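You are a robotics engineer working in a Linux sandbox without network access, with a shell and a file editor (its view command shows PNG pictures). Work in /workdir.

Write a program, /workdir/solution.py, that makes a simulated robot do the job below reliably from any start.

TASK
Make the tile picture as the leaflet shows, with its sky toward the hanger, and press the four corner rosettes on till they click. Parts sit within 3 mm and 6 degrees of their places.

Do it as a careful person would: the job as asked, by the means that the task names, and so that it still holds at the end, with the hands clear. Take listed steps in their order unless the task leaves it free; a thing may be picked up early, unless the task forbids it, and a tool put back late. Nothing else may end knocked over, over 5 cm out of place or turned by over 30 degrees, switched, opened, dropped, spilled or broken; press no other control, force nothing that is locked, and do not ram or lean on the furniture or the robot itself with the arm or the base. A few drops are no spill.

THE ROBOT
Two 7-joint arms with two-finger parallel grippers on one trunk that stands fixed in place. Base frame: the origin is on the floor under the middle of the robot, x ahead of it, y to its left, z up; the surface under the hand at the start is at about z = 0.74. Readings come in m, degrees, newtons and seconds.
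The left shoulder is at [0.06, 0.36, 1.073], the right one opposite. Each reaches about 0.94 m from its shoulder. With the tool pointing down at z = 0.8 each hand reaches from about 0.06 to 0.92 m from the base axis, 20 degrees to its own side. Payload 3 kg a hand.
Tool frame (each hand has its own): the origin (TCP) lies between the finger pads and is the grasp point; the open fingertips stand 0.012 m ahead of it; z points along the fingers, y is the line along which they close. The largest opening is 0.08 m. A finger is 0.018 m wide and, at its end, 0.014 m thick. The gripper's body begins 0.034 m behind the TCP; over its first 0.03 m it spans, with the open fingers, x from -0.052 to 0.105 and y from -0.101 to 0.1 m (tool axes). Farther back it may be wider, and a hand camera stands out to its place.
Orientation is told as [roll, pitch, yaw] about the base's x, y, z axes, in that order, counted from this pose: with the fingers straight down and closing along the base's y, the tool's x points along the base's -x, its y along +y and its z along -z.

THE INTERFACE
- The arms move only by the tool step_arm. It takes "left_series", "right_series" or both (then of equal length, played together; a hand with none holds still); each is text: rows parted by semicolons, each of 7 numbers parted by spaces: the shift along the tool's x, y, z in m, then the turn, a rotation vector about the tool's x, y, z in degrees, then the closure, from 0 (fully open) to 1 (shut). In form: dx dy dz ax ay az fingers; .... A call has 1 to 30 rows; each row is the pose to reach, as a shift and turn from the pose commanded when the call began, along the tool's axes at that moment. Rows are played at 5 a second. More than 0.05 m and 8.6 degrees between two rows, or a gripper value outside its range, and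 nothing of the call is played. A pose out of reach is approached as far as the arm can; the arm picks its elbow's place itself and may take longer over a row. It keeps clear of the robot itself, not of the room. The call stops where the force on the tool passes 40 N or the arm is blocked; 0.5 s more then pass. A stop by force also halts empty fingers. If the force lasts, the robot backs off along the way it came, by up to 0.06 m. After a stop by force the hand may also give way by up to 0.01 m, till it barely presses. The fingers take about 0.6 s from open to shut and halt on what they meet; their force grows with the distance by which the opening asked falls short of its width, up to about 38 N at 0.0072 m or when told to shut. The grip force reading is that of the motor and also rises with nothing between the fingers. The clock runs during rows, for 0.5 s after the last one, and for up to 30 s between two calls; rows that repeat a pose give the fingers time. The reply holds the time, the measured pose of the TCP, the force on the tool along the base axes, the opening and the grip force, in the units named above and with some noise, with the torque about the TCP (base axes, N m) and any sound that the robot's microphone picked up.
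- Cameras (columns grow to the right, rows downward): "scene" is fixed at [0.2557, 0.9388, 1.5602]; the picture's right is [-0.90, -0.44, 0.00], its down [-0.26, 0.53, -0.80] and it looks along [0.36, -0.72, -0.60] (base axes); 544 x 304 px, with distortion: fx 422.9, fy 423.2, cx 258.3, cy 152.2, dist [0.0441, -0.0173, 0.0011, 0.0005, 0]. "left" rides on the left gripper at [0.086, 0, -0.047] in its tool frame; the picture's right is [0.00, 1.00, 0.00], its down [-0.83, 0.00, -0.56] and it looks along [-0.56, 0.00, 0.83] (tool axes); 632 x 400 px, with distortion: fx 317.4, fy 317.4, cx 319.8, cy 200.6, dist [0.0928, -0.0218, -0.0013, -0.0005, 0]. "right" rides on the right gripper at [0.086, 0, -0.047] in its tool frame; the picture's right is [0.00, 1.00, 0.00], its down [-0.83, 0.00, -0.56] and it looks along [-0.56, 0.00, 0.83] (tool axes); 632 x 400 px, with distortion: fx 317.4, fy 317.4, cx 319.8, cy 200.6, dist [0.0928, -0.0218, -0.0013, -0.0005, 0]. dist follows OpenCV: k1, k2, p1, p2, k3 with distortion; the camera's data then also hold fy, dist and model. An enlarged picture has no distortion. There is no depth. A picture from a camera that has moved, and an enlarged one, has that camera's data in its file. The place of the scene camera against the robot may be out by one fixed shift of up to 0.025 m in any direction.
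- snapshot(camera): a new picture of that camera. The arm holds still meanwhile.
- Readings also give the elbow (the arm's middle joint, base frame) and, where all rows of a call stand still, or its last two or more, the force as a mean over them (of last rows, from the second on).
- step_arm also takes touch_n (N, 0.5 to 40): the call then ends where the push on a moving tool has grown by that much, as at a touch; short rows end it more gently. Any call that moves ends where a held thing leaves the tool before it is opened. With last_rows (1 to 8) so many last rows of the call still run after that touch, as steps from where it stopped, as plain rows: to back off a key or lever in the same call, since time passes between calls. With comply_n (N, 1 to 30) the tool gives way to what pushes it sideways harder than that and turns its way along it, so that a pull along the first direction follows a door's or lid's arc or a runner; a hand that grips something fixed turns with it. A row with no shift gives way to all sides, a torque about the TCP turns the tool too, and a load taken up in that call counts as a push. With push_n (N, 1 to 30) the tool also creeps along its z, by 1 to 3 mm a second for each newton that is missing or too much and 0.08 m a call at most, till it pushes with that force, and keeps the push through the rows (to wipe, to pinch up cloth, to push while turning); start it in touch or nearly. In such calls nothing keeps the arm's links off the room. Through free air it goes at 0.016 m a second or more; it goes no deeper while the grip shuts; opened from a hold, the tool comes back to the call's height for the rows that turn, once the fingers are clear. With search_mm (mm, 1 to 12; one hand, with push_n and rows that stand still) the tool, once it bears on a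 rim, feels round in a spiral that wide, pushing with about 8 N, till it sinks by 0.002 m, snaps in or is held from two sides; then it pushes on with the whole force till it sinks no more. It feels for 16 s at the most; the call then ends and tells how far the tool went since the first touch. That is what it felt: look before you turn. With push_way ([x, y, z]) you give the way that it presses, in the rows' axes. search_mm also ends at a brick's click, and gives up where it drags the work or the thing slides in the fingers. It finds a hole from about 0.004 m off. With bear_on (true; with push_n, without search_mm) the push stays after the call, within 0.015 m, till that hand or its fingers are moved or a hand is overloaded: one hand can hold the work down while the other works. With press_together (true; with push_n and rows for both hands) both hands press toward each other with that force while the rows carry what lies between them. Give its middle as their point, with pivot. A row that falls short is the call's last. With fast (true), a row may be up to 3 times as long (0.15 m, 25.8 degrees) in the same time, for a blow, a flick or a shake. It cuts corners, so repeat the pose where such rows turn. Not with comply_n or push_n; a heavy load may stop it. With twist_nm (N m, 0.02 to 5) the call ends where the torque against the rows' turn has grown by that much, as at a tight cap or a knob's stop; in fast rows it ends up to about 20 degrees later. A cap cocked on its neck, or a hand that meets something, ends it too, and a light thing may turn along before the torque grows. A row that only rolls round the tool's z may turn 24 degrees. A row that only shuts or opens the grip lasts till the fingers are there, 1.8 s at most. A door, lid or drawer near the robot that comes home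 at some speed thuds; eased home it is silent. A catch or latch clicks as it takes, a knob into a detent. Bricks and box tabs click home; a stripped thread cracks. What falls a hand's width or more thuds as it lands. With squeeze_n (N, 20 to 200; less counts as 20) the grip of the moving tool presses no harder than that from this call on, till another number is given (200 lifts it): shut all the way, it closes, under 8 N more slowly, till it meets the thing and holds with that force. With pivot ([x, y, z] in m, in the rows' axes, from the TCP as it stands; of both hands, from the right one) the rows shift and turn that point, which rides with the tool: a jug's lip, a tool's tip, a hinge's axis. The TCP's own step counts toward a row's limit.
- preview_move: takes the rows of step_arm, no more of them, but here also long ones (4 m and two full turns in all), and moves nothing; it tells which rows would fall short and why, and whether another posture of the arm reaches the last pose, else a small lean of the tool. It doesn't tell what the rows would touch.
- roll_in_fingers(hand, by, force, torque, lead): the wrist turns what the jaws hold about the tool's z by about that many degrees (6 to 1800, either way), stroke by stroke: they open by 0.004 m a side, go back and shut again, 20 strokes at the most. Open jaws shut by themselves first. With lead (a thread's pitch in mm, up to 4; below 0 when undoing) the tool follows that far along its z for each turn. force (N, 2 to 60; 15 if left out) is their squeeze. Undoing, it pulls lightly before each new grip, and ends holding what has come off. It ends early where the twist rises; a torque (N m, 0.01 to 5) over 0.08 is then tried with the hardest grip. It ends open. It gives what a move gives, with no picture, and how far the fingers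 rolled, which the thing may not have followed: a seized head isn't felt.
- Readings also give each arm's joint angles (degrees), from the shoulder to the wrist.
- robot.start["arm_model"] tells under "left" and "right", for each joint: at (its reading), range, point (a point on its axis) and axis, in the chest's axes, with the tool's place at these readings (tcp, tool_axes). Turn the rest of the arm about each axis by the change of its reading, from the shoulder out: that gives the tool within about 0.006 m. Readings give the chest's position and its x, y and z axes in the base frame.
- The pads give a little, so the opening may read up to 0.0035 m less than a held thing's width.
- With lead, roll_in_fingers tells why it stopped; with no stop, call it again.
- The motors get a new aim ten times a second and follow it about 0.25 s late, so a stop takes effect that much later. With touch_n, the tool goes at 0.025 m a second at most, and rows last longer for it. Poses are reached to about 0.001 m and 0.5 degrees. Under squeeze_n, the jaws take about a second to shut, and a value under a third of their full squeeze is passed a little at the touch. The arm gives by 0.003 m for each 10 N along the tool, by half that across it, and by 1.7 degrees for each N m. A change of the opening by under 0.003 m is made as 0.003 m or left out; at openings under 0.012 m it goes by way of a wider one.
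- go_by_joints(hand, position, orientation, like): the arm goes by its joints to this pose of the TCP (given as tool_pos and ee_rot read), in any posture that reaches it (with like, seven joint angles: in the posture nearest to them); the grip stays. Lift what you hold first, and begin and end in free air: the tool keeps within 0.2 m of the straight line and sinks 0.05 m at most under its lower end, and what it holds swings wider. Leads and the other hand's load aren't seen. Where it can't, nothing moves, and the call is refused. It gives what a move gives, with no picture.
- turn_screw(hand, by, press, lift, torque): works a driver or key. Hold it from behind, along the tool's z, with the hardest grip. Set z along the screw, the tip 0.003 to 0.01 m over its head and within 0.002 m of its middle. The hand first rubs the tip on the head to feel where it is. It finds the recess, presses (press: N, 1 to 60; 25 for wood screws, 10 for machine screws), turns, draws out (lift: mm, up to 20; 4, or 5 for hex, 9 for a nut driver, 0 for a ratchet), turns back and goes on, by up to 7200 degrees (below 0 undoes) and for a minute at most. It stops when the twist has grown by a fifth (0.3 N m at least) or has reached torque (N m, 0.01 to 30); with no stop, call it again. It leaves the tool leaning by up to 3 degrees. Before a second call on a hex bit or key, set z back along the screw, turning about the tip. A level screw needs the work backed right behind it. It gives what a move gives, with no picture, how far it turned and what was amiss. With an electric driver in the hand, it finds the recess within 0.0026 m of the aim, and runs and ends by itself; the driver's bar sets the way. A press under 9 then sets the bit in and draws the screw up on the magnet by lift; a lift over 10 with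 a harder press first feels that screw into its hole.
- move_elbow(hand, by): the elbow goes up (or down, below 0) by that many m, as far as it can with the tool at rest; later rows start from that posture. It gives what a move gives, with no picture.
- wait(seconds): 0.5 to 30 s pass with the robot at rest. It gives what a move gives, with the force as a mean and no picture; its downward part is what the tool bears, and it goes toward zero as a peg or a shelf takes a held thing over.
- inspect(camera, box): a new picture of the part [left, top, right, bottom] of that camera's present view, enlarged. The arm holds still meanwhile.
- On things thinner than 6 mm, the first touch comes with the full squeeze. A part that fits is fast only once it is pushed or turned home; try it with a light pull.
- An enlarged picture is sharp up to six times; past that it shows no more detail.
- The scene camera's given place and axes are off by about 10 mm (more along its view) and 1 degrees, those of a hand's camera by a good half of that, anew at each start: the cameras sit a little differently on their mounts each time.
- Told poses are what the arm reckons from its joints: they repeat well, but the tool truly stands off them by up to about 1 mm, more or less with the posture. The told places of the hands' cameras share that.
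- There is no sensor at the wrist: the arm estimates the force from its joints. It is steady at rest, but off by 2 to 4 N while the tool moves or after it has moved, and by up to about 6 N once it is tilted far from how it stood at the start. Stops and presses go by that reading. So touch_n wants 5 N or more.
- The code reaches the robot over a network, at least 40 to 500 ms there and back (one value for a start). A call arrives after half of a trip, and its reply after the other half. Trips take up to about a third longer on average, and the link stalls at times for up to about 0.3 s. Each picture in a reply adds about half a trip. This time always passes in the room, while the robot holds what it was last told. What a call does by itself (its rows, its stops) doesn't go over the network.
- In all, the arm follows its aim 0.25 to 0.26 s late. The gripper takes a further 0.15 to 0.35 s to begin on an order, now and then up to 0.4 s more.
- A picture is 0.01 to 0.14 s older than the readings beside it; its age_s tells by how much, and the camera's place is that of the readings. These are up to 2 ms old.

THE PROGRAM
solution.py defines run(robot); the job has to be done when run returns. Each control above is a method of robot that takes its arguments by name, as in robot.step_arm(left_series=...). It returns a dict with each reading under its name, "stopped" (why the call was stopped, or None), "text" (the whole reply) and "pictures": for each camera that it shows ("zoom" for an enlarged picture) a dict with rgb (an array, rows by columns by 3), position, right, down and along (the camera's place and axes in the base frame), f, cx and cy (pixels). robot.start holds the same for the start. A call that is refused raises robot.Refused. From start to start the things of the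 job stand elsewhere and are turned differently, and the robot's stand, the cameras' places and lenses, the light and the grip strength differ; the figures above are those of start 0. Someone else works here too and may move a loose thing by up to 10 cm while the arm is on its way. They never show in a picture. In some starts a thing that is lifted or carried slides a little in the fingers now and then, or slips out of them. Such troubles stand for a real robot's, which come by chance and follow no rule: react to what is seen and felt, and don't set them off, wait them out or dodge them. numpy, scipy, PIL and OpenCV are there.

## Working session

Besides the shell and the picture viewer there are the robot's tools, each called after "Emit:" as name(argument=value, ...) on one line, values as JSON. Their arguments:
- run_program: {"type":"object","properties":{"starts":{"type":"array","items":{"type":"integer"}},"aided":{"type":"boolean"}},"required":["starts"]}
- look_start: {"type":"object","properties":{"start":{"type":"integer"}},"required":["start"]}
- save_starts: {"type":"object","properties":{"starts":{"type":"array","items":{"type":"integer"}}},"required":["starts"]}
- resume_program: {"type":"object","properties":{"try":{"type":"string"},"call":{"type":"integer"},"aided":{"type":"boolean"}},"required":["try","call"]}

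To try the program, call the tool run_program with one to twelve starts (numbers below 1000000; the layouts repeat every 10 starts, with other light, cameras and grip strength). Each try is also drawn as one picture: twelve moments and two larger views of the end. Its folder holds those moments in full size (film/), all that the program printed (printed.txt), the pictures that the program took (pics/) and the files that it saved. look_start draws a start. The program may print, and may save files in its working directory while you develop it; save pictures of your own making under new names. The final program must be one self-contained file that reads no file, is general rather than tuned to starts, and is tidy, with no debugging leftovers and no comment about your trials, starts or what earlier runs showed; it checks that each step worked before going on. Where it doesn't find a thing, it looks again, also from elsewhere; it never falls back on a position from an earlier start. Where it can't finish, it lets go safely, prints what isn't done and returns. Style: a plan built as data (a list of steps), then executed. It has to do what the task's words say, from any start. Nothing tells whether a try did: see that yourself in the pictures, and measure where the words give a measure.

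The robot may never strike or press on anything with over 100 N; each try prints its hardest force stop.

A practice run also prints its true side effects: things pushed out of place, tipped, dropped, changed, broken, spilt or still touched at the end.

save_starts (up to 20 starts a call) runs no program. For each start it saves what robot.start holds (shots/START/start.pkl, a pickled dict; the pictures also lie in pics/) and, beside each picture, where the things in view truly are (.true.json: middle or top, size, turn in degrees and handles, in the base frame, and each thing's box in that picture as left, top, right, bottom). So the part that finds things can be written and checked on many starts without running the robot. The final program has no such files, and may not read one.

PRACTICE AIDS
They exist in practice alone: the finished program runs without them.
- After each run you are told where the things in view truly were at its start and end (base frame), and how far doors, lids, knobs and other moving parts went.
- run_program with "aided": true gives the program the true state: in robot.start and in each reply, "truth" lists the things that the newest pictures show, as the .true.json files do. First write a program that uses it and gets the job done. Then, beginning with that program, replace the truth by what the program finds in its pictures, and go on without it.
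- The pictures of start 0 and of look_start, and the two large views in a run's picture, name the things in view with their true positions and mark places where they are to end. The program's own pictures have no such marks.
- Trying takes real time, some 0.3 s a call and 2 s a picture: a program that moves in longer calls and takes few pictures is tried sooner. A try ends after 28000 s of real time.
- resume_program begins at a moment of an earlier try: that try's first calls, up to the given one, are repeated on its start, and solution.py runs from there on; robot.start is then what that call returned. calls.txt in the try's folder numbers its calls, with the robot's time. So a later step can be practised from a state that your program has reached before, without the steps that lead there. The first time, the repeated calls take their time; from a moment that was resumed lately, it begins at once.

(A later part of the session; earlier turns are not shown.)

```bash
cd /workdir/dev; cat src/10_geometry.py src/20_kit.py
```

```text
"""Assemble the framed tile picture in the leaflet's order and click the four rosettes on.

Lengths are in mm and angles in degrees; a pose is a 4x4 matrix in the base frame. A twist is a
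shift (mm) and a rotation vector (radians) along the axes of the pose that it is applied to.
"""
import itertools
from collections import namedtuple
from functools import cached_property

import cv2
import numpy as np
from scipy.spatial import ConvexHull
from scipy.spatial.transform import Rotation

inv = np.linalg.inv
norm = np.linalg.norm


class Trouble(Exception):
    """An attempt went wrong in a way that a new look and a new attempt may mend."""


# ---------------------------------------------------------------- poses

def frame(x=0.0, y=0.0, z=0.0, roll=0.0, pitch=0.0, yaw=0.0):
    pose = np.eye(4)
    pose[:3, :3] = Rotation.from_euler("xyz", [roll, pitch, yaw], degrees=True).as_matrix()
    pose[:3, 3] = x, y, z
    return pose


def apply(pose, points):
    return np.asarray(points) @ pose[:3, :3].T + pose[:3, 3]


def from_twist(twist):
    twist = np.asarray(twist, float)
    pose = np.tile(np.eye(4), twist.shape[:-1] + (1, 1))
    pose[..., :3, :3] = Rotation.from_rotvec(twist[..., 3:]).as_matrix()
    pose[..., :3, 3] = twist[..., :3]
    return pose


def to_twist(pose):
    return np.r_[pose[:3, 3], Rotation.from_matrix(pose[:3, :3]).as_rotvec()]


def adjoint(pose):
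    """Maps a twist along the axes of pose to one about the base's origin."""
    turn = pose[:3, :3]
    return np.block([[turn, np.cross(pose[:3, 3], turn.T).T], [np.zeros((3, 3)), turn]])


def spread(x, y, z, roll, pitch, yaw):
    """Standard deviations or ranges of a twist, given in mm and degrees."""
    return np.maximum(np.r_[x, y, z, np.radians([roll, pitch, yaw])], 1e-6)


def wrap(angle, period=360.0):
    return (angle + period / 2) % period - period / 2


def heading(pose):
    return np.degrees(np.arctan2(pose[1, 0], pose[0, 0]))


def tilt(pose):
    return np.degrees(np.arccos(np.clip(pose[2, 2], -1, 1)))


def distance(a, b):
    return norm(a[:2, 3] - b[:2, 3])


def grid(*axes):
    return np.stack(np.meshgrid(*axes, indexing="ij"), -1).reshape(-1, len(axes))


def span(low, high, step):
    return np.linspace(low, high, int(np.ceil((high - low) / step)) + 1)


# ---------------------------------------------------------------- the kit

COLOURS = {
    "table": (85, 140, 140), "wood": (180, 150, 89), "brown": (106, 69, 46),
    "gold": (138, 110, 34), "card": (130, 134, 116), "zenith": (94, 158, 196),
    "sky": (125, 179, 202), "haze": (157, 196, 206), "sun": (218, 208, 70),
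    "leaf": (58, 133, 64), "bark": (118, 84, 52), "white": (206, 213, 202),
    "sea": (56, 150, 150), "sand": (207, 198, 130), "red": (180, 60, 47),
}
COLOUR_INDEX = {name: i for i, name in enumerate([*COLOURS, "other"])}
BEVEL = 0.15


def oval(x, y, rx, ry, start=0, end=360):
    angle = np.radians(span(start, end, 15))[:-1 if end - start == 360 else None]
    return np.c_[x + rx * np.cos(angle), y + ry * np.sin(angle)]


def oblong(x0, y0, x1, y1):
    return np.array([(x0, y0), (x1, y0), (x1, y1), (x0, y1)], float)


def prism(outline, z0, z1):
    return np.array([(x, y, z) for z in (z0, z1) for x, y in outline])


class Shape:
    """Convex solids, the edges that show in a picture, and coloured points on the surface."""

    def __init__(self, name, height, symmetry=360):
        self.name, self.height, self.symmetry = name, height, symmetry
        self.solids, self.planes, self.posts = [], [], []
        self.edges = np.zeros((0, 6))   # point, direction
        self.skin = np.zeros((0, 7))    # point, normal, colour index

    def solid(self, corners):
        self.solids.append(np.asarray(corners, float))
        self.planes.append(np.unique(ConvexHull(corners).equations.round(6), axis=0))

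    def line(self, a, b):
        a, b = np.array(a, float), np.array(b, float)
        count = int(np.clip(norm(b - a) / 2, 1, 36))
        along = (np.arange(count)[:, None] + 0.5) / count
        direction = np.tile((b - a) / norm(b - a), (count, 1))
        self.edges = np.vstack([self.edges, np.c_[a + along * (b - a), direction]])

    def loop(self, outline, z):
        for a, b in zip(outline, np.roll(outline, -1, axis=0)):
            self.line((*a, z), (*b, z))

    def paint(self, points, normal, colour):
        index = [COLOUR_INDEX[c] for c in np.broadcast_to(colour, len(points))]
        normals = np.broadcast_to(normal, (len(points), 3))
        self.skin = np.vstack([self.skin, np.c_[points, normals, index]])

    def box(self, low, high, colour, step, top=True):
        low, high = np.array(low, float), np.array(high, float)
        self.solid(grid(*zip(low, high)))
        corners = grid(*zip(low + BEVEL, high - BEVEL))
        for a, b in itertools.combinations(corners, 2):
            if np.count_nonzero(a != b) == 1:
                self.line(a, b)
        cells = np.maximum(1, np.round((high - low) / step))
        middles = [l + (np.arange(n) + 0.5) * (h - l) / n for l, h, n in zip(low, high, cells)]
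        for axis, side in itertools.product(range(3), (-1, 1)):
            if top or (axis, side) != (2, 1):
                face = list(middles)
                face[axis] = [(high if side > 0 else low)[axis]]
                self.paint(grid(*face), side * np.eye(3)[axis], colour)

    def halo(self, outline, count):
        """Points just outside the outline, where none of the shape's own colours should show."""
        for a, b in zip(outline, np.roll(outline, -1, axis=0)):
            out = np.array([b[1] - a[1], a[0] - b[0], 0]) / norm(b - a)
            points = np.c_[a + (np.arange(count)[:, None] + 0.5) / count * (b - a), np.zeros(count)]
            self.paint(points + 3 * out, 0.7 * (out + (0, 0, 1)), "other")
            self.paint(points + 3 * out + (0, 0, self.height), 0.7 * ((0, 0, 1) - out), "other")

    def post(self, x, y, radius, z0, z1):
        self.solid(prism(oval(x, y, radius, radius)[::2], z0, z1))
        self.posts.append((x, y, radius, z0, z1))

    @cached_property
    def corners(self):
        return np.vstack(self.solids)

    @cached_property
    def radius(self):
        return norm(self.corners[:, :2], axis=1).max()

    def edges_from(self, eye):
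        """The fixed edges and the flanks of the round posts as they show from eye."""
        found = [self.edges]
        for x, y, radius, z0, z1 in self.posts:
            across = np.array([y - eye[1], eye[0] - x])
            across *= radius / max(norm(across), 1e-6)
            found.append([(x + side * across[0], y + side * across[1], z, 0, 0, 1)
                          for side in (-1, 1) for z in span(z0 + 1, z1 - 1, 1.5)])
        return np.vstack(found)


TILE, TILE_HEIGHT = 24.0, 10.0            # half side, thickness
RECESS, RIM, FLOOR = (73.15, 48.9), 12.7, 10.7
RAIL, RAIL_HEIGHT, LIP = 10.0, 18.0, 3.0  # half width, height, overhang of the gold lip
RAIL_LINE = (RECESS[0] + RAIL, RECESS[1] + RAIL)
DOWEL = (43.9, 29.35)                     # from the middle of a long and of a short side
PEG_RADIUS, DOWEL_HEIGHT, PIN_HEIGHT = 3.0, 7.7, 10.0
FOOT, FOOT_HEIGHT, HEAD, HEAD_TOP = 9.5, 18.4, 14.0, 28.0

SKY = [("haze", oblong(-24, -24, 24, 24)), ("sky", oblong(-24, -8, 24, 24)),
       ("zenith", oblong(-24, 8, 24, 24))]
SEA = [("haze", oblong(-24, -24, 24, 24)), ("sea", oblong(-24, -24, 24, 21.1))]
ART = {
    "sun": SKY + [("sun", oval(0.2, -1.3, 18.9, 19.0))],
    "palm": SKY + [
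        ("leaf", [(-24, -17), (-21, -10), (-14.6, -2.7), (-24, -2.2), (-19, 2.3), (-12.6, 5.6),
                  (-17, 10.8), (-11, 12), (-5.6, 11), (-4.6, 14), (-2, 16.6), (1.4, 14), (3, 10.3),
                  (8, 12.4), (15.2, 12.1), (10.6, 5.6), (17, 3.6), (24, -2.2), (14.7, -2.8),
                  (20.5, -9.4), (24, -17), (15, -12.6), (5, -5), (-4, -5), (-14, -12.3)]),
        ("bark", [(-2.1, -24), (3.7, -24), (2.4, -1), (-2.3, -1)]),
        ("bark", oval(-2.6, -4.6, 3.2, 3.2)), ("bark", oval(3.8, -6.5, 3.3, 3.3))],
    "cloud": SKY + [("white", oval(-8, 7, 8.6, 5.4)), ("white", oval(1, 9.5, 8.6, 7.9)),
                    ("white", oval(10.4, 6.6, 8, 5))],
    "boat": SEA + [("sand", [(14.8, -24), (24, -24), (24, -4.2)]),
                   ("white", [(-2.8, 17.8), (9.2, -2.4), (-2.8, -2.4)]),
                   ("white", [(-4.1, 13), (-4.1, -2.4), (-12.4, -2.4)]),
                   ("bark", [(-14.2, -3.7), (10.3, -3.7), (6, -9.5), (-10, -9.5)])],
    "trunk": SEA + [("sand", [(-24, -24), (24, -24), (24, 15.8), (-12.2, 12.3), (-22, 0.7),
                              (-24, -3.8)]),
                    ("bark", [(-7.5, -17.6), (2.6, -17.6), (3.8, 14), (3.2, 24), (-2.5, 24),
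                              (-2.8, 13)]),
                    ("bark", oval(-13.7, -16.1, 3.3, 3.3)), ("bark", oval(11.5, -13.2, 3.3, 3.3))],
    "hut": SEA + [("sand", [(-24, -24), (24, -24), (24, 14.7), (-19, 16.6), (-24, 16)]),
                  ("red", [(-17, -18.1), (17.1, -18.1), (17.1, 6), (20.8, 6), (0.1, 21.3),
                           (-20.7, 6), (-17, 6)]),
                  ("white", oblong(-4.8, -18.1, 5, -0.6))],
}


def art_colours(layers, points):
    names = np.full(len(points), "card", dtype=object)
    for colour, outline in layers:
        contour = np.asarray(outline, np.float32)
        names[[cv2.pointPolygonTest(contour, (x, y), False) >= 0 for x, y in points]] = colour
    return names


def tile_shape(name):
    shape, layers = Shape(name + " tile", TILE_HEIGHT), ART[name]
    for colour, outline in layers:
        if colour not in ("haze", "sky", "zenith"):
            shape.loop(np.asarray(outline, float), TILE_HEIGHT)
    points, across = shape.edges[:, :2], np.cross(shape.edges[:, 3:], (0, 0, 0.5))[:, :2]
    shows = art_colours(layers, points + across) != art_colours(layers, points - across)
    shape.edges = shape.edges[shows & (abs(points).max(axis=1) < TILE - 1.5)]
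    shape.box((-TILE, -TILE, 0), (TILE, TILE, TILE_HEIGHT), "card", 10, top=False)
    shape.halo(oblong(-TILE, -TILE, TILE, TILE), 5)
    points = grid(span(-21.5, 21.5, 4.3), span(-21.5, 21.5, 4.3), [TILE_HEIGHT])
    shape.paint(points, (0, 0, 1), art_colours(layers, points[:, :2]))
    return shape


def rail_shape(name, half_length, half_lip):
    """The gold lip is on the side of -y."""
    shape = Shape(name, RAIL_HEIGHT)
    shape.box((-half_length, -RAIL, 0), (half_length, RAIL, RAIL_HEIGHT), "brown", 8)
    shape.box((-half_lip, -RAIL - LIP, 8.4), (half_lip, -RAIL, 15.8), "gold", 8)
    shape.edges = shape.edges[~np.isclose(shape.edges[:, 1], -RAIL - BEVEL)]
    behind_lip = (shape.skin[:, 1] == -RAIL) & (abs(shape.skin[:, 2] - 12) < 4)
    shape.skin = shape.skin[~behind_lip]
    shape.halo(oblong(-half_length, -RAIL - LIP, half_length, RAIL), 6)
    return shape


def rosette_shape():
    shape = Shape("rosette", HEAD_TOP, symmetry=90)
    shape.box((-FOOT, -FOOT, 0), (FOOT, FOOT, FOOT_HEIGHT), "brown", 7, top=False)
    shape.post(0, 0, HEAD + 0.2, FOOT_HEIGHT, HEAD_TOP)
    shape.solid(prism(oval(0, 0, 3.2, 3.2)[::3], HEAD_TOP, 31.2))
    lobes = oval(0, 0, 1, 1) * np.tile([HEAD + 0.45, HEAD - 0.4], 12)[:, None]
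    shape.loop(lobes, FOOT_HEIGHT)
    shape.loop(lobes, HEAD_TOP - 0.3)
    for radius in (4, 8, 12):
        ring = oval(0, 0, radius, radius)[::12 // radius + 1]
        shape.paint(np.c_[ring, np.full(len(ring), HEAD_TOP)], (0, 0, 1), "gold")
    ring = np.c_[oval(0, 0, 1, 1)[::2], np.zeros(12)]
    shape.paint(HEAD * ring + (0, 0, 23), ring, "gold")
    shape.halo(oval(0, 0, HEAD, HEAD)[::2], 1)
    return shape


def board_shape():
    """The origin is the middle of the underside, and the hanger is on the side of +y."""
    shape = Shape("board", RIM)
    x, y = RAIL_LINE[0] + RAIL, RAIL_LINE[1] + RAIL
    shape.box((-x, -y, 0), (x, y, RIM), "wood", 14)
    shape.halo(oblong(-x, -y, x, y), 7)
    shape.loop(oblong(-RECESS[0] - 0.2, -RECESS[1] - 0.2, RECESS[0] + 0.2, RECESS[1] + 0.2), RIM)
    pegs = [((DOWEL[0], RAIL_LINE[1]), DOWEL_HEIGHT), ((RAIL_LINE[0], DOWEL[1]), DOWEL_HEIGHT),
            (RAIL_LINE, PIN_HEIGHT)]
    for (place, height), sign in itertools.product(pegs, grid((-1, 1), (-1, 1))):
        shape.post(*(sign * place), PEG_RADIUS, RIM, RIM + height)
        shape.loop(oval(*(sign * place), PEG_RADIUS, PEG_RADIUS)[::3], RIM)
    shape.solid(prism(oval(0, y + 11.5, 11, 11)[::3], 0, 3))
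    shape.loop(oval(0, y + 11.5, 11, 11)[::2], 2)
    ring = oval(0, y + 11.5, 8, 8)[::2]
    shape.paint(np.c_[ring, np.full(len(ring), 3)], (0, 0, 1), "gold")
    return shape


BOARD, ROSETTE = board_shape(), rosette_shape()
TILES = {name: tile_shape(name) for name in ART}
LONG_RAIL, SHORT_RAIL = rail_shape("long rail", 72.9, 71.3), rail_shape("short rail", 48.6, 42.6)


class Thing:
    def __init__(self, shape, pose):
        self.shape, self.pose = shape, pose

    def points(self):
        return apply(self.pose, self.shape.corners)


def shift_group(group, pose):
    """Put the first thing at pose; the others keep their places on it."""
    change = pose @ inv(group[0].pose)
    for thing in group:
        thing.pose = change @ thing.pose
```

```bash
cd /workdir/dev; cat src/30_vision.py
```

```text
# ---------------------------------------------------------------- seeing

CONTRAST = np.array([[0.8, -0.8, 0.0], [0.0, 0.6, -0.6], [0.3, 0.4, 0.2]], np.float32)
HUE_TOLERANCE = np.array([0.17, 0.26, 0.55], np.float32)


def hue(rgb):
    r, g, b = np.moveaxis(np.log(np.asarray(rgb, np.float32) + 12), -1, 0)
    return np.stack([r - g, g - b, (r + g + b) / 3], -1) / HUE_TOLERANCE


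def camera_pose(picture):
    axes = np.column_stack([picture["right"], picture["down"], picture["along"]])
    pose = frame(*(1000 * np.asarray(picture["position"])))
    pose[:3, :3] = Rotation.from_matrix(axes).as_matrix()
    return pose


class View:
    """A picture, the pose of its camera, and the things that rode on the hand when it was taken."""

    def __init__(self, picture, pose, riders=()):
        self.rgb, self.pose, self.riders = np.asarray(picture["rgb"]), pose, list(riders)
        self.focal = np.array([picture["f"], picture.get("fy", picture["f"])], np.float32)
        self.centre = np.array([picture["cx"], picture["cy"]], np.float32)
        self.dist = np.array(picture.get("dist", np.zeros(5)), np.float32)
        self.size = np.array(self.rgb.shape[1::-1])

    @cached_property
    def contrast(self):
        return cv2.GaussianBlur(self.rgb.astype(np.float32) @ CONTRAST.T, (0, 0), 0.8)

    @cached_property
    def likeness(self):
        """For each known colour, how well each pixel matches it; the table sets the white balance."""
        hues = hue(cv2.GaussianBlur(self.rgb.astype(np.float32), (0, 0), 0.8))
        table = hue(COLOURS["table"])
        near = norm(hues - table, axis=2) < 2.2
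        if near.any():
            hues += table - np.median(hues[near], axis=0)
        return np.stack([1 / (1 + 0.25 * ((hues - hue(rgb)) ** 2).sum(axis=2)) ** 2
                         for rgb in COLOURS.values()])

    def pixels(self, local):
        depth = np.maximum(local[..., 2], 1e-3)
        x, y = local[..., 0] / depth, local[..., 1] / depth
        k1, k2, p1, p2, k3 = self.dist
        r = np.minimum(x * x + y * y, 2.5)
        gain = 1 + r * (k1 + r * (k2 + r * k3))
        bent = [x * gain + 2 * p1 * x * y + p2 * (r + 2 * x * x),
                y * gain + 2 * p2 * x * y + p1 * (r + 2 * y * y)]
        return np.stack(bent, -1) * self.focal + self.centre

    def project(self, points):
        return self.pixels(apply(inv(self.pose), points))

    def inside(self, pixels, border=3):
        return ((pixels >= border) & (pixels < self.size - 1 - border)).all(axis=-1)

    def on_plane(self, pixels, z):
        (fx, fy), (cx, cy) = self.focal, self.centre
        matrix = np.array([[fx, 0, cx], [0, fy, cy], [0, 0, 1]], float)
        flat = cv2.undistortPoints(np.asarray(pixels, float)[:, None], matrix, self.dist)[:, 0]
        rays = np.c_[flat, np.ones(len(flat))] @ self.pose[:3, :3].T
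        eye = self.pose[:3, 3]
        return eye + rays * ((z - eye[2]) / np.minimum(rays[:, 2], -0.05))[:, None]

    def hidden(self, points, thing, margin):
        """Which points the thing, grown by margin, hides from the camera."""
        local = inv(thing.pose)
        eye = apply(local, self.pose[:3, 3])
        rays = apply(local, points) - eye
        hidden = np.zeros(len(rays), bool)
        passes = norm(np.cross(rays, eye), axis=1) / norm(rays, axis=1)
        near = np.flatnonzero(passes < norm(thing.shape.corners, axis=1).max() + 2)
        for planes in thing.shape.planes if len(near) else ():
            rate = rays[near] @ planes[:, :3].T
            meet = (margin - planes[:, 3] - planes[:, :3] @ eye) / np.where(rate == 0, 1e-9, rate)
            enter = np.where(rate < 0, meet, 0).max(axis=1)
            hidden[near] |= enter < np.minimum(np.where(rate >= 0, meet, 1).min(axis=1), 1)
        return hidden

    def visible(self, points, thing, others):
        shows = self.inside(self.project(points))
        for other in [thing] + [t for t in list(others) + self.riders if t is not thing]:
            if shows.any():
                shows[shows] = ~self.hidden(points[shows], other, -0.4 if other is thing else 0.6)
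        return shows

    def outline(self, thing, grow):
        """A mask of the pixels that the thing covers."""
        mask = np.zeros(self.rgb.shape[:2], np.uint8)
        for solid in thing.shape.solids:
            pixels = np.clip(self.project(apply(thing.pose, solid)), -4000, 4000)
            cv2.fillConvexPoly(mask, cv2.convexHull(pixels.round().astype(np.int32)), 1)
        return cv2.dilate(mask, np.ones((2 * grow + 1,) * 2, np.uint8)) > 0


class Edges:
    """The picture's contrast across each visible edge point of a group of things."""

    STEP = 0.5

    def __init__(self, view, group, others, reach):
        found, weights = [], []
        for thing in group:
            edges = thing.shape.edges_from(apply(inv(thing.pose), view.pose[:3, 3]))
            edges = np.c_[apply(thing.pose, edges[:, :3]), edges[:, 3:] @ thing.pose[:3, :3].T]
            found.append(edges[view.visible(edges[:, :3], thing, {*group, *others})])
            weights.append(np.full(len(found[-1]), 1.0 if thing is group[0] else 0.3))
        points, directions = np.hsplit(np.vstack(found), 2)
        self.weight, self.count = np.concatenate(weights), len(points)
        if not self.count:
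            return
        pixels = view.project(points)
        slopes = np.stack([view.project(points + 0.1 * e) - pixels for e in np.eye(3)], 2) / 0.1
        along = np.einsum("nij,nj->ni", slopes, directions)
        self.weight *= np.minimum(norm(along, axis=1) / norm(slopes[:, 0], axis=1), 1)
        along /= np.maximum(norm(along, axis=1), 1e-9)[:, None]
        across = along[:, ::-1] * (-1, 1)
        pull = np.einsum("ni,nij->nj", across, slopes)
        self.jacobian = np.c_[pull, np.cross(points, pull)]
        offsets = np.arange(-reach - 1, reach + 1 + self.STEP / 2, self.STEP)
        profile = 0
        for aside in (-1.2, 0, 1.2):
            at = (pixels + aside * along)[:, None] + offsets[:, None] * across[:, None]
            profile = profile + cv2.remap(view.contrast, at.astype(np.float32), None,
                                          cv2.INTER_CUBIC, borderMode=cv2.BORDER_REPLICATE) / 3
        self.offsets = offsets[1:-1]
        self.slope = norm(profile[:, 2:] - profile[:, :-2], axis=2)

    def peaks(self, width):
        """Offset and strength of the likeliest edge near each point; strength 0 where none is."""
        left, middle, right = self.slope[:, :-2], self.slope[:, 1:-1], self.slope[:, 2:]
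        strength = np.where((middle >= left) & (middle >= right), middle ** 2 / (middle ** 2 + 16), 0)
        near = np.exp(-0.5 * (self.offsets[1:-1] / width) ** 2)
        at = np.arange(self.count), np.argmax(strength * np.sqrt(middle) * near, axis=1)
        bend = np.minimum(left[at] - 2 * middle[at] + right[at], -1e-6)
        part = np.clip(0.5 * (left[at] - right[at]) / bend, -0.5, 0.5)
        return self.offsets[1:-1][at[1]] + self.STEP * part, strength[at]

    def equations(self, width):
        """Robust normal equations for a twist of the group about the base's origin."""
        if not self.count:
            return np.zeros((6, 6)), np.zeros(6)
        offset, strength = self.peaks(width)
        weight = self.weight * strength / (1 + (2 * offset / width) ** 2)
        weighted = self.jacobian.T * weight
        return weighted @ self.jacobian, weighted @ offset

    def votes(self, twists):
        """How much edge lies under the points after each of these twists."""
        if not self.count:
            return np.zeros(len(twists))
        wide = cv2.blur(self.slope, (13, 1))
        ridge = self.weight[:, None] * np.maximum(self.slope - 0.7 * wide, 0) / (wide + 3)
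        ridge = np.pad(cv2.GaussianBlur(ridge, (7, 1), 1.5), ((0, 0), (1, 1)))
        moved = twists.astype(np.float32) @ self.jacobian.T.astype(np.float32)
        column = np.clip((moved - self.offsets[0]) / self.STEP + 1.5, 0, ridge.shape[1] - 1)
        return ridge[np.arange(self.count), column.astype(np.int32)].sum(axis=1)


def edge_support(group, views, others):
    """The share of the visible edge points that have an edge under them, and their number."""
    hits = total = 0.0
    for edges in (Edges(view, group, others, 3) for view in views):
        if edges.count:
            offset, strength = edges.peaks(1.5)
            hits += (edges.weight * strength / (1 + (offset / 1.2) ** 4)).sum()
            total += edges.weight.sum()
    return hits / max(total, 1.0), total


def search_edges(group, views, others, ranges, hold=np.eye(4)):
    """Move the group to the best of a grid of poses; ranges is non-zero along up to three axes.

    The axes are the group's own or, given its pose in a tool as hold, the tool's.
    """
    lead = group[0]
    axes = lead.pose @ inv(hold)
    lever = np.r_[1, 1, 1, [lead.shape.radius] * 3]
    scale = max(view.focal[0] / norm(view.pose[:3, 3] - lead.pose[:3, 3]) for view in views)
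    travel = ranges * lever * scale
    counts = np.where(travel > 0.5, np.clip(np.ceil(travel / 1.2), 2, 10), 0).astype(int)
    twists = grid(*[np.arange(-n, n + 1) * r / max(n, 1) for n, r in zip(counts, ranges)])
    reach = int(min(norm(travel) + 4, 60))
    about_origin = twists @ adjoint(axes).T
    votes = sum(Edges(view, group, others, reach).votes(about_origin) for view in views)
    votes = votes * (1 - 0.03 * ((twists / ranges) ** 2).sum(axis=1))
    if votes.max() > 0:
        shift_group(group, axes @ from_twist(twists[np.argmax(votes)]) @ hold)


def fit_edges(group, views, others, doubt, hold=np.eye(4)):
    """Settle the group on the edges in the views; doubt is its spread about its present pose."""
    axes = expected = group[0].pose @ inv(hold)
    for width in (2.5, 2, 1.5, 1, 1):
        local = adjoint(axes)
        matrix = np.diag(doubt ** -2.0)
        vector = matrix @ to_twist(inv(axes) @ expected)
        for view in views:
            h, g = Edges(view, group, others, int(2 * width + 1)).equations(width)
            matrix, vector = matrix + local.T @ h @ local, vector + local.T @ g
        axes = axes @ from_twist(np.linalg.solve(matrix, vector))
        shift_group(group, axes @ hold)
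    return edge_support(group, views, others)


def group_skin(group):
    """The coloured points of a group in the frame of its first thing, less the covered ones."""
    skin = group[0].shape.skin
    for thing in group[1:]:
        pose, more = inv(group[0].pose) @ thing.pose, thing.shape.skin
        local = apply(inv(pose), skin[:, :3])
        under = (abs(local[:, :2]) < abs(thing.shape.corners[:, :2]).max(axis=0)).all(axis=1)
        more = more[more[:, 6] != COLOUR_INDEX["other"]][::3]
        more = np.c_[apply(pose, more[:, :3]), more[:, 3:6] @ pose[:3, :3].T, more[:, 6]]
        skin = np.vstack([skin[~under], more])
    return skin.astype(np.float32)


def colour_maps(skin, view, taken=()):
    """The view's likeness to each colour and, last, to none of the skin's; taken things are blank."""
    likeness = view.likeness.copy()
    for thing in taken:
        likeness[:, view.outline(thing, 1)] = 0
    own = [i for i in np.unique(skin[:, 6]).astype(int) if i < len(COLOURS)]
    other = likeness[own].max(axis=0)
    other = 1 - other / (other + likeness[0] + 0.05)
    maps = np.concatenate([likeness, other[None]])
    maps[:, [0, -1]] = maps[:, :, [0, -1]] = 0.3
    return maps


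def colour_scores(skin, poses, view, likeness):
    """For each pose, how well the colours of the points that face the camera match the picture."""
    colour = skin[:, 6].astype(int)
    rarity = np.bincount(colour)[colour].astype(np.float32) ** -0.3
    scores = []
    for chunk in np.array_split((inv(view.pose) @ poses).astype(np.float32), len(poses) // 2000 + 1):
        turn = chunk[:, :3, :3].transpose(0, 2, 1)
        points = skin[:, :3] @ turn + chunk[:, None, :3, 3]
        toward = -chunk[:, :3, 3] / norm(chunk[:, :3, 3], axis=1)[:, None]
        weight = np.maximum(np.einsum("pij,pj->pi", turn, toward) @ skin[:, 3:6].T, 0) ** 2 * rarity
        pixels = np.clip(view.pixels(points) + 0.5, 0, view.size - 1).astype(np.int32)
        match = likeness[colour, pixels[..., 1], pixels[..., 0]]
        scores.append((match * weight).sum(axis=1) / np.maximum(weight.sum(axis=1), 1e-6))
    return np.concatenate(scores)


def colour_candidates(group, view, rests, taken, count):
    """Poses at which the group's colours fit the picture, starting from the given ways to rest."""
    shape, skin = group[0].shape, group_skin(group)
    likeness = colour_maps(skin, view, taken + view.riders)
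    seeds = cv2.blur(likeness[-1], (11, 11)) < 0.4
    if not seeds.any():
        return []
    cell = max(4.0, shape.radius / 14)
    yaws = np.arange(0, shape.symmetry, 15 if shape.radius < 40 else 10)
    middle = np.array([0, 0, shape.height / 2])
    coarse = skin[np.random.default_rng(0).permutation(len(skin))[:130]]
    poses = []
    for rest in rests:
        top = apply(rest, shape.corners)[:, 2].max()
        places = view.on_plane(np.argwhere(seeds)[::2, ::-1], top)[:, :2]
        places = np.unique((places / cell).round(), axis=0) * cell
        places = places[norm(places - view.pose[:2, 3], axis=1) < 520]
        centred = frame(*-apply(rest, middle)[:2]) @ rest
        turns = yaws if tilt(rest) < 1 else np.arange(0, 360, 15)
        turned = np.array([frame(yaw=yaw) @ centred for yaw in turns])
        placed = np.tile(turned, (len(places), 1, 1))
        placed[:, :2, 3] += np.repeat(places, len(turns), axis=0)
        poses.append(placed)
    poses = np.concatenate(poses)
    if not len(poses):
        return []
    scores = colour_scores(coarse, poses, view, likeness)
    random, found = np.random.default_rng(1), []
    while len(found) < count and scores.max() > 0.4:
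        pose = poses[np.argmax(scores)]
        scores[norm(poses[:, :2, 3] - pose[:2, 3], axis=1) < 0.7 * shape.radius] = 0
        for size in (1, 0.7, 0.4, 0.2):
            steps = random.normal(size=(120, 6)) * size * spread(cell, cell, 0, 0, 0, 7)
            steps[0] = 0
            pivot = frame(*apply(pose, middle))
            near = pivot @ from_twist(steps) @ inv(pivot) @ pose
            fits = colour_scores(skin, near, view, likeness)
            pose = near[np.argmax(fits)]
        found.append((fits.max(), pose))
    return sorted(found, key=lambda pair: -pair[0])


def colour_match(group, views):
    """How well the group's colours match, over the views that hold it."""
    skin, pose = group_skin(group), group[0].pose
    seen = [view for view in views if view.inside(view.project(pose[:3, 3]), 10)]
    return np.mean([colour_scores(skin, pose[None], v, colour_maps(skin, v))[0] for v in seen] or [0.0])


def look_alikes(shape):
    """The turns of a shape that leave its outline nearly as it was."""
    if shape is ROSETTE:
        return [frame(yaw=yaw) for yaw in range(0, 90, 15)]
    if shape in TILES.values():
        return [frame(yaw=yaw) for yaw in range(0, 360, 90)]
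    return [frame(), frame(yaw=180)]


def settle(group, views, others, play, doubt, any_turn=True):
    """Fit a group that lies within play of its pose. Returns its edge support and colour match."""
    lead, start, results = group[0], group[0].pose, []
    for turn in look_alikes(lead.shape) if any_turn else [frame()]:
        shift_group(group, start @ turn)
        search_edges(group, views, others, spread(play, play, 0, 0, 0, min(8, 80 * play / lead.shape.radius)))
        support, points = fit_edges(group, views, others, doubt)
        support *= min(1.0, points / 25)
        results.append((support, colour_match(group, views), lead.pose))
    support, colour, pose = max(results, key=lambda r: r[0] + r[1])
    shift_group(group, pose)
    return support, colour
```

```bash
cd /workdir/dev; cat src/40_hands.py src/50_world.py
```

```text
# ---------------------------------------------------------------- the hands

DOWN = frame(pitch=180)
FULL_OPENING, FINGERTIP = 80.0, 12.0
WRIST_BACK, WRIST_ASIDE = 207.0, 88.0    # from the TCP to the middle of the wrist
FULL_REACH, PICK_REACH, WORK_REACH = 717.0, 714.0, 700.0   # from the shoulder to the wrist
WRIST_MIDDLE, WRIST_RANGE = 45.0, 150.0
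HAND_BODY = np.vstack([
    grid(span(-22, 22, 11), span(-101, 101, 11), [-34]), grid((-32, 32), span(-95, 95, 11), [-50]),
    grid((-52, -40), (-14, 0, 14), (-34, -72)), grid((40, 56, 72), (-14, 0, 14), [-48]),
    grid([88], (-14, 0, 14), [-34]), grid([105], (-14, 0, 14), (-48, -64))])


def tool_pose(x, y, z, yaw, lean=0.0):
    """A positive lean lifts the camera and points the fingers toward its side."""
    return frame(x, y, z, 0, lean, yaw) @ DOWN


def finger_points(narrow, wide):
    """The underside of the fingers, over all openings from narrow to wide."""
    across = span(narrow / 2 + 1.5, wide / 2 + 14, 3)
    one = np.vstack([grid(span(-6.5, 6.5, 3.3), across, [FINGERTIP]),
                     grid((-9, 9), across, (FINGERTIP - 2.5, 2, -8)),
                     grid((-11, 0, 11), [wide / 2 + 24], [-22])])
    return np.vstack([one, one * (1, -1, 1)])


def hand_points(narrow, wide):
    return np.vstack([finger_points(narrow, wide), HAND_BODY])


def finger_shape(gap):
    shape = Shape("fingers", 0)
    for side in (-1, 1):
        shape.solid(np.vstack([grid((-11, 11), side * (gap / 2 + np.array([-1.5, 15.5])), [13]),
                               grid((-14, 14), side * (gap / 2 + np.array([-1.5, 36])), [-45])]))
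    return shape


def raised(pose, by):
    return frame(z=by) @ pose


class Hand:
    """One arm with its gripper and camera."""

    def __init__(self, robot, side):
        self.robot, self.side, self.sign = robot, side, 1 if side == "left" else -1
        chest = 1000 * np.array(robot.start["chest position"])
        self.shoulder = chest + 1000 * np.array(robot.start["arm_model"][side]["point"][0])
        self.rest = tool_pose(self.shoulder[0] + 380, self.shoulder[1] + self.sign * 130, 1030, 0)
        self.read(robot.start)
        self.aim = self.pose
        self.closure = max(0.0, 1 - self.gap / FULL_OPENING)
        self.told_mount = inv(self.pose) @ camera_pose(robot.start["pictures"][side])
        self.mount_error = np.eye(4)
        self.held = self.hold = self.width = None   # the thing, its pose in the tool, the grip's width

    def read(self, reply):
        self.reply = reply
        position, turn = reply[f"{self.side}_tool_pos"], reply[f"{self.side}_ee_rot"]
        self.pose = frame(*(1000 * np.array(position)), *turn) @ DOWN
        self.gap = 1000 * reply[f"{self.side}_finger_gap"]

    def bearing(self, pose):
        x, y = pose[:2, 3] - self.shoulder[:2]
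        return np.degrees(np.arctan2(y, x))

    def wrist_turn(self, pose):
        """How far the last joint is from the middle of its range."""
        return wrap(heading(pose @ DOWN) - self.bearing(pose) + self.sign * WRIST_MIDDLE)

    def reach(self, pose):
        to_flange = apply(pose, (0, 0, -WRIST_BACK)) - self.shoulder
        along = to_flange @ pose[:3, 2]
        return np.hypot(along, norm(to_flange - along * pose[:3, 2]) - WRIST_ASIDE)

    def can_reach(self, pose, limit):
        return 330 < self.reach(pose) <= limit and abs(self.wrist_turn(pose)) <= WRIST_RANGE

    def path(self, start, end, step=36.0):
        """Poses from start to end that ease in and out, stay in reach and don't overturn the wrist."""
        ends = []
        for pose in (start, end):
            roll, pitch, _ = Rotation.from_matrix((pose @ DOWN)[:3, :3]).as_euler("xyz", degrees=True)
            yaw = self.wrist_turn(pose) + self.bearing(pose) - self.sign * WRIST_MIDDLE
            ends.append(np.r_[pose[:3, 3], roll, pitch, yaw])
        change = ends[1] - ends[0]
        count = int(np.ceil(max(norm(change[:3]) / step, norm(change[3:]) / 7.5, 1)))
        pace = np.minimum(np.minimum(np.arange(1, count + 3), np.arange(count + 2, 0, -1)), 2.0)
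        poses = []
        for share in np.cumsum(pace) / pace.sum():
            pose = frame(*(ends[0] + share * change)) @ DOWN
            while self.reach(pose) > FULL_REACH:
                inward = self.shoulder[:2] - pose[:2, 3]
                pose[:2, 3] += inward / norm(inward)
            poses.append(pose)
        return poses

    def play(self, poses, **options):
        """Go through the poses. Returns why the arm stopped early, or None."""
        for first in range(0, len(poses), 20):
            part = poses[first:first + 20]
            twists = [to_twist(inv(self.aim) @ pose) for pose in part]
            rows = [np.r_[t[:3] / 1000, np.degrees(t[3:]), self.closure] for t in twists]
            series = ";".join(" ".join(f"{value:.5f}" for value in row) for row in rows)
            self.read(self.robot.step_arm(**{f"{self.side}_series": series}, **options))
            miss = abs(to_twist(inv(part[-1]) @ self.pose)) / spread(2, 2, 2, 1.2, 1.2, 1.2)
            self.aim = self.pose if self.reply["stopped"] or miss.max() > 1 else part[-1]
            if self.held:
                self.held.pose = self.pose @ self.hold
                if self.gap < self.width - 3:
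                    name, self.held = self.held.shape.name, None
                    raise Trouble(f"the {name} left the fingers")
            if self.reply["stopped"]:
                return self.reply["stopped"]
        return None

    def move(self, pose, step=36.0, **options):
        return self.play(self.path(self.aim, pose, step), **options)

    def shift_to(self, pose, step=36.0, **options):
        """Move by what lies between the measured pose and this one, which takes out the arm's lag."""
        return self.move(self.aim @ inv(self.pose) @ pose, step, **options)

    def home_in(self, pose):
        for _ in range(3):
            if (abs(to_twist(inv(pose) @ self.pose)) < spread(0.25, 0.25, 0.4, 0.35, 0.35, 0.2)).all():
                break
            self.shift_to(pose)

    def set_opening(self, opening):
        self.closure = float(np.clip(1 - opening / FULL_OPENING, 0, 1))
        self.play([self.aim] * 3)

    def release(self, opening):
        self.held = None
        self.set_opening(opening)

    def heard(self, sound):
        return sound in self.reply["text"].lower()

    def look(self):
        picture = self.robot.snapshot(camera=self.side)["pictures"][self.side]
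        told = camera_pose(picture)
        self.pose = told @ inv(self.told_mount)
        riders = [Thing(finger_shape(self.gap), self.pose)]
        if self.held:
            self.held.pose = self.pose @ self.hold
            riders.append(Thing(self.held.shape, self.held.pose))
        return View(picture, told @ self.mount_error, riders)

    def looking_at(self, point, yaw, lean, away):
        """The tool pose that puts the point in the picture, a little over its middle."""
        pose = tool_pose(0, 0, 0, yaw, lean)
        pose[:3, 3] = point - apply(pose @ self.told_mount, (0, -0.1 * away, away))
        return pose


# ---------------------------------------------------------------- what lies where

NOMINAL_TABLE = 740.0
LYING = spread(5, 5, 0.7, 0.3, 0.3, 8)      # doubt about a thing that lies flat on the table
UNCALIBRATED = spread(8, 8, 5, 1, 1, 8)
FREE = spread(5, 5, 3, 6, 6, 8)


def footprints(things):
    """Each solid as its middle, its radius, the sides of its ground plan and its top."""
    found = []
    for thing in things:
        for solid in thing.shape.solids:
            corners = apply(thing.pose, solid)
            middle = corners[:, :2].mean(axis=0)
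            found.append((middle, norm(corners[:, :2] - middle, axis=1).max(),
                          ConvexHull(corners[:, :2]).equations, corners[:, 2].max()))
    return found


def outside(points, sides):
    """How far the points lie outside a convex ground plan; below 0 inside."""
    return (points[..., :2] @ sides[:, :2].T + sides[:, 2]).max(axis=-1)


def lift_needed(points, obstacles, table, margin):
    """How far the points must rise to be over the table and over all that is within margin."""
    lift = table - points[:, 2].min()
    low, high = points[:, :2].min(axis=0) - margin, points[:, :2].max(axis=0) + margin
    for middle, radius, sides, top in obstacles:
        if (middle + radius > low).all() and (middle - radius < high).all():
            over = outside(points, sides) < margin
            if over.any():
                lift = max(lift, top - points[over, 2].min())
    return lift


def calibrate(hand, views, things, table):
    """Adjust the camera's mount, the things and the table's height to the views of one hand."""
    slack = spread(0.4, 0.4, 0.4, 0.08, 0.08, 0.08)
    told = [view.pose @ inv(hand.mount_error) for view in views]
    doubt = np.r_[spread(6, 6, 6, 0.8, 0.8, 0.8), 1.5, np.tile(slack, len(views)),
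                  np.tile(spread(10, 10, 1, 1, 1, 10)[[0, 1, 5]], len(things))]
    state = np.zeros(len(doubt))
    state[:7] = np.r_[to_twist(hand.mount_error), table - NOMINAL_TABLE]
    seen = []
    for i, view in enumerate(views):
        for j, thing in enumerate(things):
            if view.inside(view.project(thing.points())).mean() > 0.8:
                twin = Thing(thing.shape, thing.pose)
                others = [other for other in things if other is not thing]
                search_edges([twin], [view], others, spread(13, 13, 0, 0, 0, 2.5))
                if fit_edges([twin], [view], others, UNCALIBRATED)[0] > 0.6:
                    matrix, _ = Edges(view, [twin], others, 3).equations(1.0)
                    local = adjoint(twin.pose)
                    seen.append((i, j, inv(view.pose) @ twin.pose, local.T @ matrix @ local / 4))
    if len({i for i, *_ in seen}) < 3:
        raise Trouble(f"the {hand.side} camera saw too little to be calibrated")
    for _ in range(8):
        cameras = [pose @ from_twist(state[:6] + state[7 + 6 * i:13 + 6 * i])
                   for i, pose in enumerate(told)]
        moves = state[7 + 6 * len(views):].reshape(-1, 3)
        poses = [frame(*(t.pose[:2, 3] + m[:2]), NOMINAL_TABLE + state[6],
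                       yaw=heading(t.pose) + np.degrees(m[2])) for t, m in zip(things, moves)]
        matrix, vector = np.diag(doubt ** -2.0), -state / doubt ** 2
        for i, j, in_camera, sureness in seen:
            miss = to_twist(inv(poses[j]) @ cameras[i] @ in_camera)
            slope = np.zeros((6, len(state)))
            slope[:, :6] = slope[:, 7 + 6 * i:13 + 6 * i] = -adjoint(inv(in_camera))
            first = 7 + 6 * len(views) + 3 * j
            slope[:3, [first, first + 1, 6]], slope[5, first + 2] = poses[j][:3, :3].T, 1
            weighted = slope.T @ sureness / (1 + miss @ sureness @ miss / 20)
            matrix, vector = matrix + weighted @ slope, vector + weighted @ miss
        state += np.linalg.solve(matrix, vector)
    hand.mount_error = from_twist(state[:6])
    for view, pose in zip(views, told):
        view.pose = pose @ hand.mount_error
    for thing, pose in zip(things, poses):
        thing.pose = pose
    return NOMINAL_TABLE + state[6]


class World:
    """The table, the board, the parts that are seated on it and the loose ones."""

    def __init__(self):
        self.table, self.table_sides, self.leaflet = NOMINAL_TABLE, None, []
        self.board, self.seated, self.loose = None, {}, []

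    @property
    def assembly(self):
        return [self.board, *self.seated.values()] if self.board else []

    @property
    def things(self):
        return self.assembly + self.loose

    def obstacles(self, *but):
        return footprints([t for t in self.things + self.leaflet if t not in but])

    def lift(self, points, obstacles, margin):
        return lift_needed(points, obstacles, self.table, margin)

    def on_table(self, thing):
        return tilt(thing.pose) < 2 and abs(thing.pose[2, 3] - self.table) < 2.5

    def map_table(self, views):
        """Find the table's outline, and the foot of the leaflet that leans back behind the parts."""
        xs, ys = span(380, 1100, 4), span(-850, 850, 4)
        cells = grid(xs, ys, [self.table])
        bare, paper = np.zeros(len(cells), bool), np.zeros(len(cells), bool)
        for view in views:
            pixels = view.project(cells)
            shows = view.inside(pixels)
            u, v = pixels[shows].astype(int).T
            free = ~np.any([view.outline(t, 6) for t in view.riders + self.things], axis=0)[v, u]
            bare[shows] |= free & (view.likeness[0, v, u] > 0.6)
            paper[shows] |= free & (view.likeness[COLOUR_INDEX["white"], v, u] > 0.4)

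        def largest(mask):
            mask = mask.reshape(len(xs), len(ys)).astype(np.uint8)
            mask = cv2.morphologyEx(mask, cv2.MORPH_OPEN, np.ones((2, 2), np.uint8))
            mask = cv2.morphologyEx(mask, cv2.MORPH_CLOSE, np.ones((5, 5), np.uint8))
            _, labels, stats, _ = cv2.connectedComponentsWithStats(mask)
            areas = np.r_[0, stats[1:, cv2.CC_STAT_AREA]]
            return cells[labels.ravel() == areas.argmax(), :2] if areas.max() > 150 else None

        top = largest(bare)
        if top is None:
            raise Trouble("the table was not seen")
        self.table_sides = ConvexHull(top).equations
        sheet = largest(paper & ~bare & (outside(cells, self.table_sides) < 0))
        if sheet is not None:
            hull = ConvexHull(sheet)
            lengths = norm(np.subtract(*sheet[hull.simplices.T]), axis=1)
            *normal, offset = hull.equations[np.argmax(lengths * -hull.equations[:, 0] ** 3)]
            pose = frame(*(-offset * np.array(normal)), self.table,
                         yaw=np.degrees(np.arctan2(-normal[1], -normal[0])))
            along = apply(inv(pose), np.c_[sheet, np.zeros(len(sheet))])[:, 1]
            shape = Shape("leaflet", 0)
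            for back in range(0, 150, 15):
                shape.solid(grid((back, 260), (along.min() - 15, along.max() + 15), (0, 2 * back + 25)))
            self.leaflet = [Thing(shape, pose)]

    def detect(self, group, views, count, doubt):
        """The best poses for up to count more things like the group's first."""
        lead, start, found = group[0], group[0].pose, []
        others = [t for t in self.things if t not in group]
        taken = [t for t in others if t is not self.board or not self.seated]
        for view in views:
            for score, pose in colour_candidates(group, view, [frame(z=self.table)], taken, count + 1):
                if score > 0.52:
                    shift_group(group, pose)
                    support, colour = settle(group, [view], others, 5, doubt, lead.shape is not ROSETTE)
                    whole = view.inside(view.project(lead.points())).mean()
                    if support > 0.55 and colour > 0.55 and whole > 0.9:
                        found.append((support + 2 * colour, lead.pose))
        shift_group(group, start)
        best = []
        for score, pose in sorted(found, key=lambda pair: -pair[0]):
            if all(distance(pose, other) > 20 for _, other in best):
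                best.append((score, pose))
        return best[:count]

    def find_missing(self, views, missing, doubt):
        """Look for loose parts of these shapes in the views; returns those still missing."""
        missing = list(missing)
        for kinds in (TILES.values(), [LONG_RAIL], [SHORT_RAIL], [ROSETTE]):
            found = [(score, Thing(shape, pose)) for shape in kinds if shape in missing
                     for score, pose in self.detect([Thing(shape, np.eye(4))], views,
                                                    missing.count(shape), doubt)]
            for _, thing in sorted(found, key=lambda pair: -pair[0]):
                if all(distance(thing.pose, other.pose) > 20 for other in self.loose):
                    self.loose.append(thing)
                    missing.remove(thing.shape)
        return missing
```

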